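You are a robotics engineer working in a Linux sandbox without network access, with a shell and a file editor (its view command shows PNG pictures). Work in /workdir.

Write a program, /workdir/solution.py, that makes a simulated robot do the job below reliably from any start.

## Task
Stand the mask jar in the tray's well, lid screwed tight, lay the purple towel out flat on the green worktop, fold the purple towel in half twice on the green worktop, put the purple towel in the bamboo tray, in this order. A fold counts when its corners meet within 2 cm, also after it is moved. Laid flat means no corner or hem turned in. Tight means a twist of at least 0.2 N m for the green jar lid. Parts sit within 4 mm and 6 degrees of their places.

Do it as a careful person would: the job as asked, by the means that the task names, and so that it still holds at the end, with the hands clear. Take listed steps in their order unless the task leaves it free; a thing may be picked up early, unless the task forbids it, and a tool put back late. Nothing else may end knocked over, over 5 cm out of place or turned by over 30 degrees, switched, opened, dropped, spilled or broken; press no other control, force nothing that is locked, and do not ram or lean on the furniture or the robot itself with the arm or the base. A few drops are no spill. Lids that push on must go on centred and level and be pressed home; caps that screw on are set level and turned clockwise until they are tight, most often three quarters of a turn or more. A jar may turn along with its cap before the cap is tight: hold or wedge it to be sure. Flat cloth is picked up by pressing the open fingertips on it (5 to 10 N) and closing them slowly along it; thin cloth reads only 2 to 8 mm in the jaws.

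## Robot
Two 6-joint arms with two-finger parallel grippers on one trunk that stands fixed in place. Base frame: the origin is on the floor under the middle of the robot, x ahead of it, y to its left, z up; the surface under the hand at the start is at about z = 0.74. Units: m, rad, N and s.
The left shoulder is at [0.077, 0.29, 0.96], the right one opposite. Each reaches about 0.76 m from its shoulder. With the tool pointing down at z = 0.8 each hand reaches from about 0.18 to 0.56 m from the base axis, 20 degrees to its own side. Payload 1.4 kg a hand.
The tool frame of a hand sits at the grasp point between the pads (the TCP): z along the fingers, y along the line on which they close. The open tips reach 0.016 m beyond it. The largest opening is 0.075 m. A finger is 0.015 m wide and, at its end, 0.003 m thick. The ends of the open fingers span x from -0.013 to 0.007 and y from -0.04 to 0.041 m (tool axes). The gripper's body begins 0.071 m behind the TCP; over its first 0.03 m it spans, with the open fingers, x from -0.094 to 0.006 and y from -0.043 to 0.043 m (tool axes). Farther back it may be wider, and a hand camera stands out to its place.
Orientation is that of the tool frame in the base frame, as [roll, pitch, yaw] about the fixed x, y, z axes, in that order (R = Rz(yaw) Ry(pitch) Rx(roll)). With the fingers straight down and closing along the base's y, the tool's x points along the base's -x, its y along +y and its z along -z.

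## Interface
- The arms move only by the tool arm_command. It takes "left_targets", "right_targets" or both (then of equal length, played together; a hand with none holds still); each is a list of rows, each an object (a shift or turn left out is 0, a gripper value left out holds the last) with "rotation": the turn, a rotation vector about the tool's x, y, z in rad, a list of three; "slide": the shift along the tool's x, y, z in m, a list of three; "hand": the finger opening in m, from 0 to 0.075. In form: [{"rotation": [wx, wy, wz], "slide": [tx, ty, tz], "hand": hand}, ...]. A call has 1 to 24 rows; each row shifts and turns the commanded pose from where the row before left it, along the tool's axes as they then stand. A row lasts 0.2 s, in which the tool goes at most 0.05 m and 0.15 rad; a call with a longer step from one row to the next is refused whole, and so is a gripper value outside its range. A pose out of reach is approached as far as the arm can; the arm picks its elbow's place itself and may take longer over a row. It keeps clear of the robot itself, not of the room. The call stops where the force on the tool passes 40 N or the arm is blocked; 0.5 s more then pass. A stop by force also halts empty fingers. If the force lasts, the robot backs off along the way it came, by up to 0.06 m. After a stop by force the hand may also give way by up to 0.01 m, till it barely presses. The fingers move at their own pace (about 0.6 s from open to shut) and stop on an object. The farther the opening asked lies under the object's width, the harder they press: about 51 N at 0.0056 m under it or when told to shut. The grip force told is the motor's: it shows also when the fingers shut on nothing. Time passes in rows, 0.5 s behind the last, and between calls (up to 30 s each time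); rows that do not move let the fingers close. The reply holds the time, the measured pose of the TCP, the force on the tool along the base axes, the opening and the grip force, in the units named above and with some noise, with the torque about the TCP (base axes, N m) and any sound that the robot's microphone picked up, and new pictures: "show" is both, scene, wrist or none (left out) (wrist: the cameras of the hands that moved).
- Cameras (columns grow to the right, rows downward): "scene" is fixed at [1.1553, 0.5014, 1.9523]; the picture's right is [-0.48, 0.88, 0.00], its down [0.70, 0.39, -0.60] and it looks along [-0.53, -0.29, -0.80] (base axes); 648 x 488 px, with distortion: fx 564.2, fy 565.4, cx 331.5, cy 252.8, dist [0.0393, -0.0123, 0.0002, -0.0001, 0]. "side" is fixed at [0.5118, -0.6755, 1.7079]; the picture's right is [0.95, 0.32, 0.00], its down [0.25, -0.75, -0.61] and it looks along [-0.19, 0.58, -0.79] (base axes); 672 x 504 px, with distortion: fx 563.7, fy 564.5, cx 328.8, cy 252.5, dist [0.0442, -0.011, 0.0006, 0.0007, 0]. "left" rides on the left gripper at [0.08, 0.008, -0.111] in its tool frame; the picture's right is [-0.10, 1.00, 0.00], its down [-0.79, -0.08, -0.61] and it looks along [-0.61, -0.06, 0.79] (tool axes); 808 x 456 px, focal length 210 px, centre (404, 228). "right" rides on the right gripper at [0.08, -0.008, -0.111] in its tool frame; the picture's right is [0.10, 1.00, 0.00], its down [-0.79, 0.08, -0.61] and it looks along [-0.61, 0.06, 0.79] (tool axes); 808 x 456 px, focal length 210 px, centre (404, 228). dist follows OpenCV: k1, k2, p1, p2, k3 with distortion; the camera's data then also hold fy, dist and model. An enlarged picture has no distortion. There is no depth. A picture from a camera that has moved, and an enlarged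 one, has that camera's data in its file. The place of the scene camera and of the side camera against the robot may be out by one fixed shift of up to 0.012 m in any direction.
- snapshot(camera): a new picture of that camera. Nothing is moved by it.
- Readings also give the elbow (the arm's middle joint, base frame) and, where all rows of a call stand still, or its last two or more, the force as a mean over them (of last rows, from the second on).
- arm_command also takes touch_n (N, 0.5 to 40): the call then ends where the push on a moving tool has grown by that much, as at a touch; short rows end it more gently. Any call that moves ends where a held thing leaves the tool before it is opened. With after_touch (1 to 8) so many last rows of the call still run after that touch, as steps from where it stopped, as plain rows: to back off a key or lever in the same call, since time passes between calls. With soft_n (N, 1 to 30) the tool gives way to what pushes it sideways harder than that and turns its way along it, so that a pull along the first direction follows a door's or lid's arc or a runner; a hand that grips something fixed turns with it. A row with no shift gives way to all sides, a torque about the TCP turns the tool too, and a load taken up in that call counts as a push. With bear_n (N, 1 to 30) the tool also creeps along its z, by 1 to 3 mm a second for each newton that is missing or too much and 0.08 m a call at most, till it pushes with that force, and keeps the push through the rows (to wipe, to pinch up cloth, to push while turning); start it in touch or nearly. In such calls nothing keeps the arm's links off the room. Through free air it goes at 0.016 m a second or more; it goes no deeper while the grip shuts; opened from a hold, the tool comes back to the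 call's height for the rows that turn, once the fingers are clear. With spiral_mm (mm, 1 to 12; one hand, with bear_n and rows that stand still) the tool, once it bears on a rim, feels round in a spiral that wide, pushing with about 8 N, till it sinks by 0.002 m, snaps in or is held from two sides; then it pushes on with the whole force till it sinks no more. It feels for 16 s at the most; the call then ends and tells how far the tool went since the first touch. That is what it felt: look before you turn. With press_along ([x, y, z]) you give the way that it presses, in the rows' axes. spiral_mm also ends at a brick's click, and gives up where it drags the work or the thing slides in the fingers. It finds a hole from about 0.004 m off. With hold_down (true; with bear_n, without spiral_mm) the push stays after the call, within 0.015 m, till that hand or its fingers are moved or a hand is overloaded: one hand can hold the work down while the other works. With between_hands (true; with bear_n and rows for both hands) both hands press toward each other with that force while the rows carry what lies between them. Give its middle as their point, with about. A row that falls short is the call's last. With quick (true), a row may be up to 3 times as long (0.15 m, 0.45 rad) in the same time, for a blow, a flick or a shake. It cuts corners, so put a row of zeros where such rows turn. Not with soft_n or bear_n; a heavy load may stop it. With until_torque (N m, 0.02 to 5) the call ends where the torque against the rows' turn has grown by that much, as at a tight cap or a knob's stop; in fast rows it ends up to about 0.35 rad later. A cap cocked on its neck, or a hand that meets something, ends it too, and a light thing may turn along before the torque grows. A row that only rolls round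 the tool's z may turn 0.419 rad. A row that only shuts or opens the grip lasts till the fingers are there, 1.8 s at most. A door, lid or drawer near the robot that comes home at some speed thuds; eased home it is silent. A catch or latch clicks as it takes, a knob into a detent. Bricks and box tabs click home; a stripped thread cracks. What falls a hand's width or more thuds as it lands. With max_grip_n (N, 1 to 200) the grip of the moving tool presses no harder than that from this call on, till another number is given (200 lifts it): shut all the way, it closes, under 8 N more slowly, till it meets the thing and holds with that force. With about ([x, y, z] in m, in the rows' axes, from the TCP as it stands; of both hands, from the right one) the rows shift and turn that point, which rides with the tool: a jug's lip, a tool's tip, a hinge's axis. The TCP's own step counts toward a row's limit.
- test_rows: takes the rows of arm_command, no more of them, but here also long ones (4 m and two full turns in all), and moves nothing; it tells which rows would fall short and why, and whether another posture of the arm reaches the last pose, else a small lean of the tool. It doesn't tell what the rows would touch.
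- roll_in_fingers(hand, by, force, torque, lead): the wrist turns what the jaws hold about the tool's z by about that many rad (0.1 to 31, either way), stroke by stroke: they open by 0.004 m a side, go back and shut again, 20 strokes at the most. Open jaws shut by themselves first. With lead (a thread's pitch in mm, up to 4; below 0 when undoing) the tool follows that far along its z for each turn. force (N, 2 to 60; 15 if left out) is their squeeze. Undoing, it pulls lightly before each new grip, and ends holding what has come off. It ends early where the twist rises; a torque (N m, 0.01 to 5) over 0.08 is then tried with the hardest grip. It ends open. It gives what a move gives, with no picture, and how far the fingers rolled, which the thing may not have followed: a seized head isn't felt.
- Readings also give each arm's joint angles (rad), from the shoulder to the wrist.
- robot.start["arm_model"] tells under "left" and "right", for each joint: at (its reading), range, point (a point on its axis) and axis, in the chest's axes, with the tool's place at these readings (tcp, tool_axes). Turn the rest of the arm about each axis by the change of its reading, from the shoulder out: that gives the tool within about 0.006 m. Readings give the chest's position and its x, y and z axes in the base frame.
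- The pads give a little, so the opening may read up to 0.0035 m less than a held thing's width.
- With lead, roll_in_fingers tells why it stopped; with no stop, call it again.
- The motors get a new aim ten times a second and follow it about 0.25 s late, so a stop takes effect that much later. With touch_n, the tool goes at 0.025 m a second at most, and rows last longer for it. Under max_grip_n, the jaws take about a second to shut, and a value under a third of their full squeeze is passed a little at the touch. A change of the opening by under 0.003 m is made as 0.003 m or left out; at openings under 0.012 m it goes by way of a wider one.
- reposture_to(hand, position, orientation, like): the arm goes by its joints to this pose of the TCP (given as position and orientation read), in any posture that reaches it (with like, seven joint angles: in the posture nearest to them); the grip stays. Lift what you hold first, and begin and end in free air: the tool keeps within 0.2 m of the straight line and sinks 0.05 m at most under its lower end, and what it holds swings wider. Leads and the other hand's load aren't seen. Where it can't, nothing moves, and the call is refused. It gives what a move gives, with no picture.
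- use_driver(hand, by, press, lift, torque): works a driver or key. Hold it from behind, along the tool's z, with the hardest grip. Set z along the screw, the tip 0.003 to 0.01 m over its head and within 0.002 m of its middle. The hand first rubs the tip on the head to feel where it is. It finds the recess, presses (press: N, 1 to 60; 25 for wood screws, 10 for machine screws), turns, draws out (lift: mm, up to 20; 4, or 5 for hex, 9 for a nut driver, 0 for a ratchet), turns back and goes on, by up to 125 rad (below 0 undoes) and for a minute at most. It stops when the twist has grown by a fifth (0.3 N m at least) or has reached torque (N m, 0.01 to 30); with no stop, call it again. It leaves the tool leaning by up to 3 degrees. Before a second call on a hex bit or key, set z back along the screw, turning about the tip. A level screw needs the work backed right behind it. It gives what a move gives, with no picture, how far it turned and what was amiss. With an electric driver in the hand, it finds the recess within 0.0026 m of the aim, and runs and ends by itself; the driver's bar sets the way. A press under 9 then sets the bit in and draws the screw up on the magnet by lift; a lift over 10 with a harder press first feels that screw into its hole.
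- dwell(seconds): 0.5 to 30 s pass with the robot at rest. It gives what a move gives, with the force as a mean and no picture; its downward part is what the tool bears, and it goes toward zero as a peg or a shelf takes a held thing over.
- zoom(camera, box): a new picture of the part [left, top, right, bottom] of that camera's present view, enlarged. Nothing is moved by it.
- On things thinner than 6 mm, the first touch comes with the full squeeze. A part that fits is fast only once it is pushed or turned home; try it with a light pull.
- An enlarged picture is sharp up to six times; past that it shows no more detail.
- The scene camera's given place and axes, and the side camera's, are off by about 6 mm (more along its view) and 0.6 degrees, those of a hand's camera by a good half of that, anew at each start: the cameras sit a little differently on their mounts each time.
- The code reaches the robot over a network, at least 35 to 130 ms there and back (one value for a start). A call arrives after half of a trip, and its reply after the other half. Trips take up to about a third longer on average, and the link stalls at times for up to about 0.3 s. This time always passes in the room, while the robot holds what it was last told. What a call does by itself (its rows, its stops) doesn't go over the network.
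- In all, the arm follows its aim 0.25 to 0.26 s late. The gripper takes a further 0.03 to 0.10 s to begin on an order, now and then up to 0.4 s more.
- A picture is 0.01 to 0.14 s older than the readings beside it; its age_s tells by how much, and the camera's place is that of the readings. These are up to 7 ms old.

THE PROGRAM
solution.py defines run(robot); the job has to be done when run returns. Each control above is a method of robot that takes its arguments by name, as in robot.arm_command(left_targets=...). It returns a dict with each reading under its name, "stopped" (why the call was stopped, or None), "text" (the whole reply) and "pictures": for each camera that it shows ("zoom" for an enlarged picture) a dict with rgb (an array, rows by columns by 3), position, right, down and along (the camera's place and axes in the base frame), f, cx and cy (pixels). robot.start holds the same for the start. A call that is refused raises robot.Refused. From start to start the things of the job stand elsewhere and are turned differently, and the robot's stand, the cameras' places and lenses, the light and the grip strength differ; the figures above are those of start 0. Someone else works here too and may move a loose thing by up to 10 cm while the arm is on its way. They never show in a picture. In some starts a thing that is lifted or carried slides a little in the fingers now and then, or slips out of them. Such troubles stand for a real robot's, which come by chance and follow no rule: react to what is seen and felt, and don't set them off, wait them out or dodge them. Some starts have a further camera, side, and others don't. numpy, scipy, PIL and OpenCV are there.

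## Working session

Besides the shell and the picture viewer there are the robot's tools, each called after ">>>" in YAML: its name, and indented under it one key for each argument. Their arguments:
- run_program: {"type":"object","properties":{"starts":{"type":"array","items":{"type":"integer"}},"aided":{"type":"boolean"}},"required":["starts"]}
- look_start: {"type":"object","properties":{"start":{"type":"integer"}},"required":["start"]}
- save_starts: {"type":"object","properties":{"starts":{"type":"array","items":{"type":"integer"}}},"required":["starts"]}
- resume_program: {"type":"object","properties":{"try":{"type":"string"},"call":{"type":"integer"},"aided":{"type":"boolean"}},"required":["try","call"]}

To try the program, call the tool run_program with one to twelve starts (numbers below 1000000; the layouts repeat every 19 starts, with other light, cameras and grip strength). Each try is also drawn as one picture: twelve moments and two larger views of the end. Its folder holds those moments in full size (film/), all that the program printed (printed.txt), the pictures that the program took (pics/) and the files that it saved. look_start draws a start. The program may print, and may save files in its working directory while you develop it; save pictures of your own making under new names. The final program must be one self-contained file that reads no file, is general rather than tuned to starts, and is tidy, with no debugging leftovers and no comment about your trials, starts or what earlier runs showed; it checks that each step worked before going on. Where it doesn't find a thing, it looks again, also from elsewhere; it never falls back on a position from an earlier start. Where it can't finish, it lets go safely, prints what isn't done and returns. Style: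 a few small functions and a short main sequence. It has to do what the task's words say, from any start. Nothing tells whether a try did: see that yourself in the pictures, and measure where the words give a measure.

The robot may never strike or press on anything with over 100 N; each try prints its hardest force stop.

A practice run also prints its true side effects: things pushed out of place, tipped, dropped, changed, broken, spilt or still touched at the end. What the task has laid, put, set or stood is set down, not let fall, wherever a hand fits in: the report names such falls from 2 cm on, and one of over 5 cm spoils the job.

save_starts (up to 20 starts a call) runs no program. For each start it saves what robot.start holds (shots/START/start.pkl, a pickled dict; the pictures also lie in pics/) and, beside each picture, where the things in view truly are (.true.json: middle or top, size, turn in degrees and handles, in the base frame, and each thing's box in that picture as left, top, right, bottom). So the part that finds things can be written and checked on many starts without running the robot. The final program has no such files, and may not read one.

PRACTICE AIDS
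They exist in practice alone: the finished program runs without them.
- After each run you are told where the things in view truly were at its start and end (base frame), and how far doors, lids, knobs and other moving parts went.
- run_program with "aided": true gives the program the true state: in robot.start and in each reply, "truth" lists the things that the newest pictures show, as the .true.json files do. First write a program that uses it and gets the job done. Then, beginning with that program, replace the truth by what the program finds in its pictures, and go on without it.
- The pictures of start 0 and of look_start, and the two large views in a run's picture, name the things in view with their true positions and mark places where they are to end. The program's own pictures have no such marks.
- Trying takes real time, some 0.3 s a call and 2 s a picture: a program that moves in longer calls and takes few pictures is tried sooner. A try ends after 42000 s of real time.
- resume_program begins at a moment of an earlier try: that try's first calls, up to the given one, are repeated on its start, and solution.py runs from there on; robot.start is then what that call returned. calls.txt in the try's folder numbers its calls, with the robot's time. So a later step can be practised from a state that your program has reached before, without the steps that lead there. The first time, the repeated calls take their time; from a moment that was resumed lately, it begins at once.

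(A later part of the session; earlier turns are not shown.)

```bash
cd /workdir/dev; cat parts/d_jar.py
```

```text
# ---------------------------------------------------------------- the jar

PAD = np.array([-0.002, 0.0, 0.01])          # the middle of the fingertips' pads, in the tool's axes
LID_SET = 0.042                              # height of the lid's lower edge as it lies on the neck
WELL_FLOOR = 0.005
MEETING = np.array([0.35, 0.24]), 0.17       # where, and how high, both hands hold the jar
SIDE_START = at([0.3, -0.05], 0.22), facing(1.15, 0.8)
SWINGS = np.array(sorted(np.arange(-1.65, 1.66, 0.15), key=abs))
TIGHT = 0.4                                  # the twist at which the lid is left


class Hold:
    """How a thing sits in a hand: its foot in the tool's axes, and the hand's pitch with the thing upright."""

    def __init__(self, thing, pitch, foot=None):
        self.thing, self.pitch = thing, pitch
        self.foot = PAD - thing.level * facing(0, pitch)[2] if foot is None else foot

    def tool(self, point, height, yaw):
        """The tool's pose at which the thing stands upright with its foot at this height."""
        axes = facing(yaw, self.pitch)
        return at(point, height) - axes @ self.foot, axes

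    def pose(self, tool, tilt=0.0):
        """The thing's pose, if it has swung between the pads by tilt."""
        swing = turn([0, tilt, 0])
        return tool[0] + tool[1] @ (PAD + swing @ (self.foot - PAD)), tool[1] @ swing @ facing(0, self.pitch).T

    def note(self, tool, pose):
        up = pose[1][:, 2] @ tool[1]
        self.foot, self.pitch = (pose[0] - tool[0]) @ tool[1] * [1, 0, 1], np.arctan2(-up[0], -up[2])


def holds_round(arm):
    return 0.048 < arm.gap < 0.058


def outward(arm, point):
    return heading(point - arm.points[0, :2])


def yaws(body, arm, hold, point, height, spare=0.0):
    """The yaws at which the hand can set its thing down at a point, or by spare beyond it; the most outward first."""
    point = point + spare * toward(outward(arm, point))
    for yaw in outward(arm, point) + SWINGS:
        if body.fits(arm, hold.tool(point, height + 0.04, yaw), hold.tool(point, height, yaw)):
            yield yaw


def choose(choices, what):
    for choice in choices:
        return choice
    raise Failed(f"no way was found to {what}")


def holds(body, arm, thing, point, goal, others):
    """The holds and yaws that serve at the point and at the goal: first the upright ones with room for the fingers."""
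    angles = outward(arm, point) + SWINGS
    across = 0.042 * toward(angles + np.pi / 2).T
    room = np.minimum(*clearance(body, np.array([point + across, point - across]), others))
    costs = 60 * np.maximum(0, 0.016 - room) + 0.05 * abs(SWINGS)
    pitches = [pitch for pitch in np.arange(-0.48, 0.95, 0.12) if any(True for _ in yaws(body, arm, Hold(thing, pitch), *goal, 0.015))]
    for _, pitch, yaw in sorted((abs(pitch) + cost, pitch, yaw) for pitch in pitches for cost, yaw in zip(costs, angles)):
        hold = Hold(thing, pitch)
        poses = [hold.tool(point + spare * toward(outward(arm, point)), 0, yaw) for spare in (-0.008, 0.012)]
        in_sight = poses[0][0][0] + poses[0][1][0] @ (CAMERA - 0.03 * UP) > BAR
        if in_sight and all(body.fits(arm, shifted(backed_off(pose, 0.05), 0.04 * UP), pose) for pose in poses):
            yield hold, yaw


def check_hold(body, arm, hold, view=None):
    """Looks how the thing sits in the fingers now."""
    if not holds_round(arm):
        raise Failed(f"{hold.thing.name} isn't in the hand")
    tool = arm.pose
    place, axes = hold.pose(tool)
    view = view or look(body, arm, place + 1.5 * hold.thing.points @ axes.T)
    tilts = np.r_[0:0.1:0.025, -0.025:-0.1:-0.025, 0.1:0.5:0.05, -0.1:-0.5:-0.05]
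    pose, score = match(view, hold.thing, [hold.pose(tool, tilt) for tilt in tilts], tool[1].T[::2], 0.008, ~view.clear)
    trace("hold", view, hold.thing, pose, score, hold.pitch, hold.foot)
    hold.note(tool, pose)
    trace("held", hold.pitch, hold.foot)
    return pose


def close_on(body, arm, hold, point, yaw):
    """Finds a thing from just above it, and shuts the fingers on it."""
    thing = hold.thing
    above = (thing.height - thing.level + 0.025) / np.cos(hold.pitch)
    body.travel({arm: backed_off(hold.tool(point, 0, yaw), above)}, height=0.12, hand=OPEN, rest=2)
    point = measure(look(body, arm, surroundings(point, thing.height)), thing, point)
    pose = hold.tool(point, 0, yaw)
    body.settle(arm, backed_off(pose, above - 0.015), backed_off(pose, 0.006), pose)
    trace("at", arm, pose)
    hold.note(arm.pose, (at(point, 0), np.eye(3)))
    body.grip([arm], 0)
    if not holds_round(arm):
        raise Failed(f"the fingers missed {thing.name}")
    return point


def pick(body, arm, thing, point, goal, others=()):
    hold, yaw = choose(holds(body, arm, thing, point, goal, others), f"take {thing.name}")
    trace("pick", thing.name, hold.pitch, yaw)
    point = close_on(body, arm, hold, point, yaw)
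    arm.load = hold, point
    if body.go(arm, hold.tool(point, 0.025, yaw), step=0.015) or not holds_round(arm):
        raise Failed(f"{thing.name} slipped out of the fingers")
    return hold


def carry(body, arm, hold, point, height, yaw):
    """Takes a held thing to hover at a point, no higher than what lies on the way demands."""
    start = hold.pose(arm.pose)[0][:2]
    crosses = clearance(body, np.linspace(start, point, 30), ()).min() < 0.035
    goal = hold.tool(point, height, yaw)
    body.travel({arm: goal}, height=goal[0][2] - TOP - height + (0.11 if crosses else 0.065), step=0.03, rest=2)


def align(body, arm, hold, target, point, yaw):
    """Brings a held thing just over a target, after a look past it at the target; gives where that is."""
    height = target.height + 0.02
    past = next(point + by * toward(yaw) for by in (0.05, 0.035, 0.02, 0)
                if by == 0 or body.fits(arm, hold.tool(point + by * toward(yaw), height, yaw)))
    carry(body, arm, hold, past, height, yaw)
    view = look(body, arm, np.r_[surroundings(point, target.height), surroundings(past, height + hold.thing.height)])
    point = measure(view, target, point, hidden=outline(view, hold.thing, check_hold(body, arm, hold, view)))
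    body.go(arm, hold.tool(point, height, yaw), step=0.02)
    return point


def press(body, arm, hold, point, height, yaw, force):
    """Lowers a held thing onto its seat; gives how far above the seat it stays."""
    body.settle(arm, hold.tool(point, height - arm.give(point, force), yaw))
    return hold.pose(arm.pose)[0][2] - TOP - height


def seat(body, arm, hold, target, point, height, yaw):
    """Lowers a held thing into its seat in a target; where it stays on the rim, tries round about."""
    point = align(body, arm, hold, target, point, yaw) - 0.001 * toward(outward(arm, point))
    for shift in (0, *(0.0025 * toward(yaw + sixth * np.pi / 3) for sixth in (3, 0, 2, 5, 1, 4))):
        body.settle(arm, *(hold.tool(point + shift, target.height + gap, yaw) for gap in (0.009, 0.005, 0.002)))
        above = press(body, arm, hold, point + shift, height, yaw, 3)
        trace("seat", target.name, above, hold.pose(arm.pose)[0][:2] - point)
        if above < (target.height - height) / 2:
            arm.load = None
            return hold.pose(arm.pose)[0][:2]
    raise Failed(f"{hold.thing.name} did not go home")


def let_go(body, arm):
    """Takes the push off a thing, opens the fingers and draws them off it."""
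    body.go(arm, arm.pose)
    body.grip([arm], OPEN)
    arm.load = None
    body.go(arm, backed_off(arm.aimed, 0.045))


def set_down(body, arm, hold, point):
    yaw = choose(yaws(body, arm, hold, point, 0), f"set {hold.thing.name} down")
    carry(body, arm, hold, point, 0.02, yaw)
    check_hold(body, arm, hold)
    body.settle(arm, hold.tool(point, 0.006, yaw))
    trace("down", press(body, arm, hold, point, 0, yaw, 3))
    let_go(body, arm)


def free_spot(body, cost, others=()):
    """The place on the worktop with room for the jar and the fingers that costs least."""
    places = Grid((0.28, -0.3), (0.6, 0.5), 0.01).points.reshape(-1, 2)
    room = np.minimum(clearance(body, places, others), body.worktop.room(places))
    return places[np.argmin(cost(places) + 20 * np.maximum(0, 0.06 - room))]


def outside_zone(body, places, margin=0.0):
    """How far places lie outside the zone in which the left hand can turn freely while it points down."""
    distance = norm(places - body.left.points[0, :2])
    beyond = np.maximum.reduce([distance - 0.41, 0.29 - places[..., 0], places[..., 1] - body.worktop.left + 0.045])
    return np.maximum(0, beyond + margin)


def twist(body, arm, centre, angle, **options):
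    """Turns the hand clockwise about the upright through centre, by the angle or as far as it can."""
    poses, (place, axes) = [], arm.aimed
    for swing in (turn(-part * UP) for part in np.sign(angle) * np.arange(0.12, abs(angle) + 0.01, 0.12)):
        pose = at(centre, 0) + swing @ (place - at(centre, 0)), swing @ axes
        if not body.fits(arm, shifted(pose, (arm.pose[0] - place) * UP)):
            break
        poses.append(pose)
    return 0.12 * len(poses), body.go(arm, *poses, **options)


def put_lid_on(body, lid, jar):
    """Sets the lid on the neck and turns it till the jar, pressed on the worktop, turns along."""
    arm = body.left
    hold = pick(body, arm, LID, lid, (jar, LID_SET), [jar])
    yaw = choose(sorted(yaws(body, arm, hold, jar, LID_SET, 0.01), reverse=True), "set the lid on")
    jar = seat(body, arm, hold, OPEN_JAR, jar, LID_SET, yaw)
    press(body, arm, hold, jar, LID_SET, yaw, 10)
    turned = twist(body, arm, jar, 3)[0]
    trace("turned", turned, arm)
    while turned < 5:
        jar = hold.pose(arm.pose)[0][:2]
        let_go(body, arm)
        hold = Hold(SHUT_JAR, 0.0)
        yaw = choose(sorted(yaws(body, arm, hold, jar, 0, 0.01), reverse=True), "turn the lid")
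        jar = close_on(body, arm, hold, jar, yaw)
        press(body, arm, hold, jar, 0, yaw, 14)
        turned += max(1, twist(body, arm, jar, 3)[0])
        trace("turned", turned, arm)
    let_go(body, arm)


def steady_jar(body, hold):
    """The right hand takes the jar's body from the side, while the left one holds it by the lid."""
    arm, foot = body.right, hold.pose(body.left.pose)[0]
    point, height, axes = foot[:2], foot[2] - TOP, facing(1.15, np.pi / 2)
    body.travel({arm: SIDE_START}, hand=OPEN, rest=0)
    body.settle(arm, *(backed_off((foot + 0.015 * UP, axes), by) for by in (0.07, 0.045)))
    point = measure(look(body, arm, surroundings(point, height + 0.06, height)), JAR_FROM_BELOW, point, height, reach=0.012)
    body.settle(arm, *(backed_off((at(point, height + 0.015), axes), by) for by in (0.02, 0.006, 0)))
    trace("side", arm, point - foot[:2])
    body.grip([arm], 0)
    trace("side", arm, body.left)
    if not holds_round(arm):
        raise Failed("the right hand missed the jar")
    body.move({arm: [arm.pose] for arm in body.arms}, rest=2)


def draw_away(body):
    """The right hand lets go of the jar's body and leaves."""
    arm = body.right
    body.grip([arm], OPEN)
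    body.go(arm, backed_off(arm.aimed, 0.07), SIDE_START, station(arm, REST))


def twist_felt(body):
    return (body.reply["left_wrist_torque"][2] - body.reply["right_wrist_torque"][2]) / 2


def screw_home(body, hold):
    """One stroke of the left hand against the right one; gives whether the lid is tight."""
    arm, start = body.left, body.left.aimed
    trace("stroke", arm, body.right)
    if twist(body, arm, hold.pose(arm.aimed)[0], 2.2, step=0.02, until_torque=0.25)[1]:
        for _ in range(12):
            trace("tight", twist_felt(body), arm, body.right)
            if twist_felt(body) > TIGHT:
                return True
            body.send({arm: [{"rotation": [0, 0, 0.05]}, {}]})
            arm.aim = arm.aim[0], arm.aim[1] @ turn([0, 0, 0.05])
    body.grip([arm], OPEN)
    body.go(arm, start)
    body.settle(arm, hold.tool(*MEETING, heading(-start[1][:, 0])))
    body.grip([arm], 0)
    return False


def tighten(body, jar):
    """Lifts the jar by its lid and screws that tight against the other hand; gives how the jar is then held."""
    arm = body.left
    hold = pick(body, arm, SHUT_JAR, jar, MEETING)
    carry(body, arm, hold, *MEETING, 1.3)
    check_hold(body, arm, hold)
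    steady_jar(body, hold)
    tight = any(screw_home(body, hold) for _ in range(4))
    draw_away(body)
    check_hold(body, arm, hold)
    if not tight:
        raise Failed("the lid did not get tight")
    return hold


def shared_spot(body):
    return free_spot(body, lambda places: np.maximum(*(norm(places - arm.points[0, :2]) for arm in body.arms)))


def move(body, thing, point, goal, others=()):
    set_down(body, body.left, pick(body, body.left, thing, point, (goal, 0), others), goal)


def bring_near(body, thing, point, others=()):
    move(body, thing, point, free_spot(body, lambda places: 8 * outside_zone(body, places, 0.015) + norm(places - point), others), others)


def stand_in_well(body, jar, well):
    arm = body.right
    hold = pick(body, arm, SHUT_JAR, jar, (well, WELL_FLOOR))
    seat(body, arm, hold, WELL, well, WELL_FLOOR, choose(yaws(body, arm, hold, well, WELL_FLOOR, 0.008), "reach the well"))
    let_go(body, arm)


def jar_step(body):
    """Looks where the jar and its lid are and takes the next step; gives whether the closed jar stands in the well."""
    scan(body)
    lid = spot(body, LID)
    trace("step", lid)
    if (jar := spot(body, OPEN_JAR, needed=False)) is not None:
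        body.tight = False
        if outside_zone(body, jar):
            bring_near(body, OPEN_JAR, jar, [lid])
        elif outside_zone(body, lid, -0.07):
            bring_near(body, LID, lid, [jar])
        else:
            put_lid_on(body, lid, jar)
        return False
    jar, (end, along) = spot(body, SHUT_JAR), find_tray(body)
    well, shared = end - 0.04 * along, shared_spot(body)
    if not body.tight and outside_zone(body, jar, -0.02):
        bring_near(body, SHUT_JAR, jar)
    elif not body.tight:
        hold, body.tight = tighten(body, jar), True
        set_down(body, body.left, hold, shared if any(True for _ in yaws(body, body.left, hold, shared, 0)) else jar)
    elif norm(jar - well) < 0.015:
        return True
    elif norm(jar - body.right.points[0, :2]) > norm(shared - body.right.points[0, :2]) + 0.03 and jar[1] > 0:
        move(body, SHUT_JAR, jar, shared)
    else:
        stand_in_well(body, jar, well)
    return False


def put_back(body):
    """After a mishap: lowers what a hand still carries till it rests on a free spot, and opens the hands."""
    if abs(body.right.pose[1][2, 2]) < 0.5:
        draw_away(body)
    for arm in body.arms:
        if arm.load and holds_round(arm):
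            (hold, point), jar = arm.load, spot(body, OPEN_JAR, needed=False)
            others = [] if jar is None else [jar if hold.thing is LID else spot(body, LID)]
            point = free_spot(body, lambda places: norm(places - point) + 0.5 * norm(places - arm.points[0, :2]), others)
            yaw = choose(yaws(body, arm, hold, point, 0), f"set {hold.thing.name} down")
            carry(body, arm, hold, point, 0.06, yaw)
            for height in np.arange(0.05, -0.06, -0.006):
                if body.go(arm, hold.tool(point, height, yaw)) or (arm.pose[0] - arm.aimed[0])[2] > 0.006:
                    break
        if arm.pose[0][2] < TOP + 0.1:
            let_go(body, arm)


def persist(body, step, tidy, times):
    """Repeats a step till it says that its part of the job is done."""
    untidy = False
    for _ in range(times):
        try:
            if untidy:
                tidy(body)
            untidy = False
            if step(body):
                return
        except Failed as mishap:
            print("Trying again:", mishap)
            trace("FAILED", mishap)
            untidy = True
    raise Failed("it did not work in all tries")
```

```bash
cd /workdir/dev; cat parts/e_towel.py
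```

```text
# ---------------------------------------------------------------- seeing and pinching the towel

LENGTH, WIDTH = 0.435, 0.275
LAYER = 0.003                   # how much higher the pressed fingertips stay for each layer of cloth
CORNERS = np.array([[-1, -1], [1, -1], [1, 1], [-1, 1]])        # near right, far right, far left, near left
SWING = [(0.095, 0.28), (0.048, 0.277), (0.003, 0.262), (0.036, 0.228), (0.07, 0.196), (0.105, 0.165), (0.22, 0.045),
         (0.26, 0.02)]          # the hands' way in laying the towel out: distance from its free edge's place, and height


class Shape:
    """The part of the worktop that the towel covers, as some views show it."""

    def __init__(self, body, views, height=0.004, grid=Grid(cell=0.0015)):
        towel = sum(grid.warp(view, is_towel(view) & view.clear, height) for view in views)
        bare = sum(grid.warp(view, is_worktop(view) | is_tray(view), height) for view in views)
        mask = (towel > 0.5) & (towel > 2.5 * bare - 0.5) & (body.worktop.room(grid.points) > 0.006)
        self.grid, self.mask = grid, ndimage.binary_fill_holes(largest(ndimage.binary_opening(mask)))
        self.points = grid.points[self.mask]
        self.outline = grid.points[self.mask & ~ndimage.binary_erosion(self.mask)]
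        self.share = len(self.points) * grid.cell ** 2 / (LENGTH * WIDTH)
        if self.share < 0.005:
            raise Failed("the towel was not found")

    def tip(self, way):
        """The point that lies farthest along a way."""
        reach = self.points @ toward(way)
        return self.points[reach > reach.max() - 0.001].mean(0)

    def wedge(self, tip, radius=0.05):
        """The way from a tip into the cloth, and half the angle that the cloth fills there."""
        points = self.points[norm(self.points - tip) < radius]
        return heading(points.mean(0) - tip), len(points) * (self.grid.cell / radius) ** 2

    def inside(self, point, margin):
        """The nearest point that lies well within the cloth."""
        depth = ndimage.distance_transform_edt(self.mask) * self.grid.cell
        points = self.grid.points[depth >= min(margin, depth.max())]
        return points[norm(points - point).argmin()]

    def rectangle(self, size):
        """The corners and the turn of the rectangle of this size whose sides best follow the outline."""
        fits = []
        for angle in np.radians(np.arange(-90, 90, 2)):
            axes = turn([0, 0, angle])[:2, :2]
            local = self.outline @ axes
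            for corner in CORNERS:
                middle = corner * (np.percentile(corner * local, 95, axis=0) - np.divide(size, 2))
                beyond = (abs(local - middle) - np.divide(size, 2)).max(1)
                score = np.exp(-(beyond / 0.012) ** 2).mean() - 2 * (beyond > 0.02).mean()
                fits.append((score, (middle + CORNERS * size / 2) @ axes.T, angle))
        return max(fits, key=lambda fit: fit[0])[1:]

    def corner(self, way, near=0.035, far=0.1):
        """Where the two edges that run toward the tip along a way would meet."""
        tip = self.tip(way)
        offsets = self.outline - tip
        ring, side = (norm(offsets) > near) & (norm(offsets) < far), offsets @ toward(way + np.pi / 2) > 0
        normals, levels = [], []
        for points in self.outline[ring & side], self.outline[ring & ~side]:
            if len(points) < 10:
                return tip + 0.03 * toward(way)
            normals.append(np.linalg.svd(points - points.mean(0), full_matrices=False)[2][1])
            levels.append(normals[-1] @ points.mean(0))
        return np.linalg.lstsq(normals, levels, rcond=0.2)[0] if abs(np.dot(*normals)) < 0.5 else tip + 0.03 * toward(way)

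    def survey(self):
        """For the towel spread out: its turn, its four tips, and how much is missing at each."""
        ideal, angle = self.rectangle((WIDTH, LENGTH))
        ways = angle + np.arctan2(*CORNERS.T[::-1])
        tips = np.array([self.tip(way) for way in ways])
        blunt = np.array([(self.corner(way) - tip) @ toward(way) for way, tip in zip(ways, tips)])
        return angle, ideal, tips, np.maximum(blunt, norm(ideal - tips) - 0.025)


def see_towel(body, height=0.004):
    shape = Shape(body, scan(body), height)
    trace("shape", shape, body.views)
    return shape


def holds_cloth(arm):
    return arm.gap > 0.0015


def postures(body, arm, points, yaw, slack=0.0, pitch=0.0):
    """The axes with which the hand can work at points of the worktop; first those nearest to a yaw and a pitch."""
    tries = [(abs(lean - pitch) + 0.8 * abs(swing), lean, yaw + swing) for lean in np.arange(-0.6, 0.81, 0.1)
             for swing in np.arange(-slack, slack + 0.01, 0.15)]
    for _, pitch, yaw in sorted(tries):
        axes = facing(yaw, pitch)
        if body.fits(arm, *((at(point + by * toward(outward(arm, point)), height), axes)
                            for point in np.reshape(points, (-1, 2)) for by, height in ((0.01, 0.05), (0, 0.018)))):
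            yield axes


def reaching(body, arm, points, yaw, slack=0.0, pitch=0.0):
    return choose(postures(body, arm, points, yaw, slack, pitch), "reach the towel")


def fingertips(point, height, axes):
    """The tool's pose at which the middle between the fingertips lies at this height over a point."""
    return at(point, height) - TIP * axes[:, 2], axes


def pressing(arm, point, axes, force, layers=1):
    return fingertips(point, 0.002 + LAYER * layers - arm.give(point, force), axes)


def press_on(body, spots, opening, force, layers=1):
    """Presses the open fingertips on the cloth at each hand's point and axes."""
    height = 0.002 + LAYER * layers
    body.travel({arm: fingertips(point, height + 0.025, axes) for arm, (point, axes) in spots.items()}, 0.1, hand=opening, rest=0)
    if body.move({arm: [fingertips(point, height + 0.012, axes), pressing(arm, point, axes, force, layers)]
                  for arm, (point, axes) in spots.items()}, step=0.015):
        raise Failed("a hand was stopped over the towel")


def shut_on(body, arms):
    body.grip(arms, 0, 30)
    trace("pinch", *arms)
    if not all(map(holds_cloth, arms)):
        raise Failed("the fingers missed the towel")


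def pinch(body, spots, opening, force, layers=1):
    press_on(body, spots, opening, force, layers)
    shut_on(body, spots)


def lead(body, paths, **options):
    """Moves hands that hold the towel through their points, heights and axes."""
    stopped = body.move({arm: [fingertips(*one) for one in path] for arm, path in paths.items()}, **{"step": 0.025, **options})
    if stopped or not ("hand" in options or all(map(holds_cloth, paths))):
        raise Failed("the towel was lost on the way")


def lay_down(body):
    """After a mishap: lays down what the hands still hold of the towel, and opens them."""
    for arm in body.arms:
        if arm.lost:
            body.renew_aim(arm)
    holding = [arm for arm in body.arms if holds_cloth(arm) and arm.gap < 0.025 and arm.pose[0][2] > TOP + 0.04]
    if holding:
        middle = work_place(body)
        body.move({arm: [raised(arm.aimed, 0.05), fingertips(middle + [0.03, arm.sign * 0.13], 0.12, facing()),
                         fingertips(middle + [0.08, arm.sign * 0.16], 0.015, facing())] for arm in holding}, step=0.025)
    body.grip(body.arms, OPEN)
    for arm in sorted(body.arms, key=lambda arm: -arm.pose[0][2]):
        body.travel({arm: station(arm, REST)})


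# ---------------------------------------------------------------- spreading the towel

def work_place(body):
    """Where the middle of the spread towel is to lie."""
    return np.array([max(0.275, body.worktop.near + 0.03) + WIDTH / 2, max(0.0, body.worktop.left - 0.43)])


def grip_point(shape, arm, side):
    """Where, and with which yaw, a hand pinches the tip on its own side of the far (1) or near (-1) edge."""
    tip = shape.tip(np.arctan2(arm.sign, side))
    inward, half = shape.wedge(tip)
    swing = arm.sign * side * min(half, 0.9)
    return tip + 0.037 * toward(inward + 0.44 * swing), wrap(inward + swing + arm.sign * np.pi / 2)


def slide(body, shape, point, shift):
    """Presses on the towel near a point and slides it by a shift."""
    point, layers = shape.inside(point, 0.035), 1 / max(shape.share, 0.3)
    arm = body.left if (point + shift / 2)[1] > 0 else body.right
    axes = reaching(body, arm, [point, point + shift], outward(arm, point), slack=0.6)
    press_on(body, {arm: (point, axes)}, 0.05, 6, layers)
    body.go(arm, *(pressing(arm, one, axes, 6, layers) for one in np.linspace(point, point + shift, 5)), step=0.02)
    trace("slid", point, shift, arm)


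def stretch(body, y, apart):
    """Lifts the towel, and moves the hands apart till the edge between them is taut; gives how far apart they are then."""
    lead(body, {arm: [(arm.aimed[0][:2], 0.06, arm.aimed[1]), ([0.42, y + arm.sign * apart / 2], 0.2, facing())] for arm in body.arms})
    for apart in np.arange(apart, LENGTH, 0.02):
        lead(body, {arm: [([0.4, y + arm.sign * apart / 2], 0.29, facing())] for arm in body.arms}, rest=2)
        lag = sum(arm.sign * (arm.aimed[0] - arm.pose[0])[1] for arm in body.arms)
        if lag > 0.018:
            trace("stretch", apart, lag, body.left.gap, body.right.gap)
            return apart - lag + 0.008
    return apart


def lay_out(body, side, apart):
    """Lets the towel hang from both hands, and swings it down so that their edge is its far (1) or near (-1) one."""
    x, y = work_place(body)
    apart = stretch(body, y, apart)
    places = {arm: np.array([x - side * WIDTH / 2, y + arm.sign * apart / 2]) for arm in body.arms}
    for steps in SWING[:1], SWING[1:]:
        lead(body, {arm: [(place + [side * by, 0], height, facing()) for by, height in steps] for arm, place in places.items()},
             step=0.048, rest=3)
    places = {arm: place + [side * 0.26, 0] for arm, place in places.items()}
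    body.move({arm: [pressing(arm, place, facing(), 3)] for arm, place in places.items()}, step=0.01)
    body.move({arm: [pressing(arm, place + [0, arm.sign * 0.028], facing(), 3)] for arm, place in places.items()},
              step=0.005, hand=(0.004, 0.06))


def take_edge(body, shape, side):
    """Pinches both ends of the far (1) or near (-1) edge; gives how far apart the hands may surely be."""
    left, right = body.arms
    (point, yaw), other = grip_point(shape, left, side), grip_point(shape, right, side)[0]
    trace("grip", point, yaw)
    pinch(body, {left: (point, reaching(body, left, point, yaw, slack=1.2))}, 0.045, 8)
    if point[1] - other[1] < 0.25:
        point = np.array([min(point[0], other[0]), other[1] + 0.32])
        lead(body, {left: [(left.aimed[0][:2], 0.03, left.aimed[1]), (point, 0.03, facing())]})
        body.travel({right: station(right, SURVEY[1])}, rest=2)
        shape = Shape(body, [look(body, right)])
        trace("shape", shape, [look(body, right)])
    other, yaw = grip_point(shape, right, side)
    trace("grip", other, yaw)
    pinch(body, {right: (other, reaching(body, right, other, yaw, slack=1.2))}, 0.045, 8)
    return max(0.23, norm(point - other) - 0.05)


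def sweep(body, shape, middle, corner):
    """One hand holds the towel down, while the other one strokes it out from the middle toward a corner."""
    arm = body.left if corner[1] > middle[1] else body.right
    holder, way = body.other(arm), unit(corner - middle)
    held, start = shape.inside(middle - 0.2 * unit(way + [0, arm.sign]), 0.035), shape.inside(middle, 0.03)
    press_on(body, {holder: (held, reaching(body, holder, held, arm.sign * 1.1, slack=0.6, pitch=0.5))}, 0.04, 10)
    start = start + way * max(0, 0.19 - (start - held) @ way)
    end, axes = choose(((end, axes) for end in (corner - short * way for short in (0.01, 0.05, 0.09)) for side in (-1, 1)
                        for axes in postures(body, arm, [start, end], heading(side * way), 0.6, -0.1 * side)), "stroke the towel")
    press_on(body, {arm: (start, axes)}, 0.04, 2)
    body.go(arm, *(pressing(arm, point, axes, 2) for point in np.linspace(start, end, 5)[1:]), step=0.02)
    trace("swept", held, start, end, arm)
    body.move({one: [raised(one.aimed, 0.06)] for one in body.arms})


def spread_step(body):
    """Looks how the towel lies and takes the next step; gives whether it lies flat where it is to be folded."""
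    shape, swept, body.swept = see_towel(body), body.swept, 0.0
    middle, place, side = shape.points.mean(0), work_place(body), 1
    turned = 1
    if shape.share > 0.6:
        angle, ideal, tips, missing = shape.survey()
        trace("survey", angle, missing)
        if abs(angle) > 0.75:
            end = -np.sign(angle) * 0.19 * toward(np.array([angle, 0]) + np.pi / 2).T
            slide(body, shape, middle + end[0], place + end[1] - middle - end[0])
            return False
        if missing.max() < 0.02:
            if shape.share > body.enough and missing.max() < 0.011 and abs(angle) < 0.2 and norm(middle - place) < 0.05:
                return True
            body.enough -= 0.005
        elif shape.share > swept + 0.01:
            body.swept = shape.share
            sweep(body, shape, ideal.mean(0), ideal[missing.argmax()])
            return False
        else:
            side, turned = (1 if missing[1:3].max() < missing[::3].max() else -1), body.face
            body.face *= -1
    beyond = max(norm(grip_point(shape, arm, side)[0] - arm.points[0, :2]) for arm in body.arms) - 0.575
    if beyond > 0:
        way = unit([BAR, 0] - middle)
        slide(body, shape, middle + 0.1 * shape.share * way, (beyond + 0.06) * way)
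    else:
        lay_out(body, side * turned, take_edge(body, shape, side))
    return False
```

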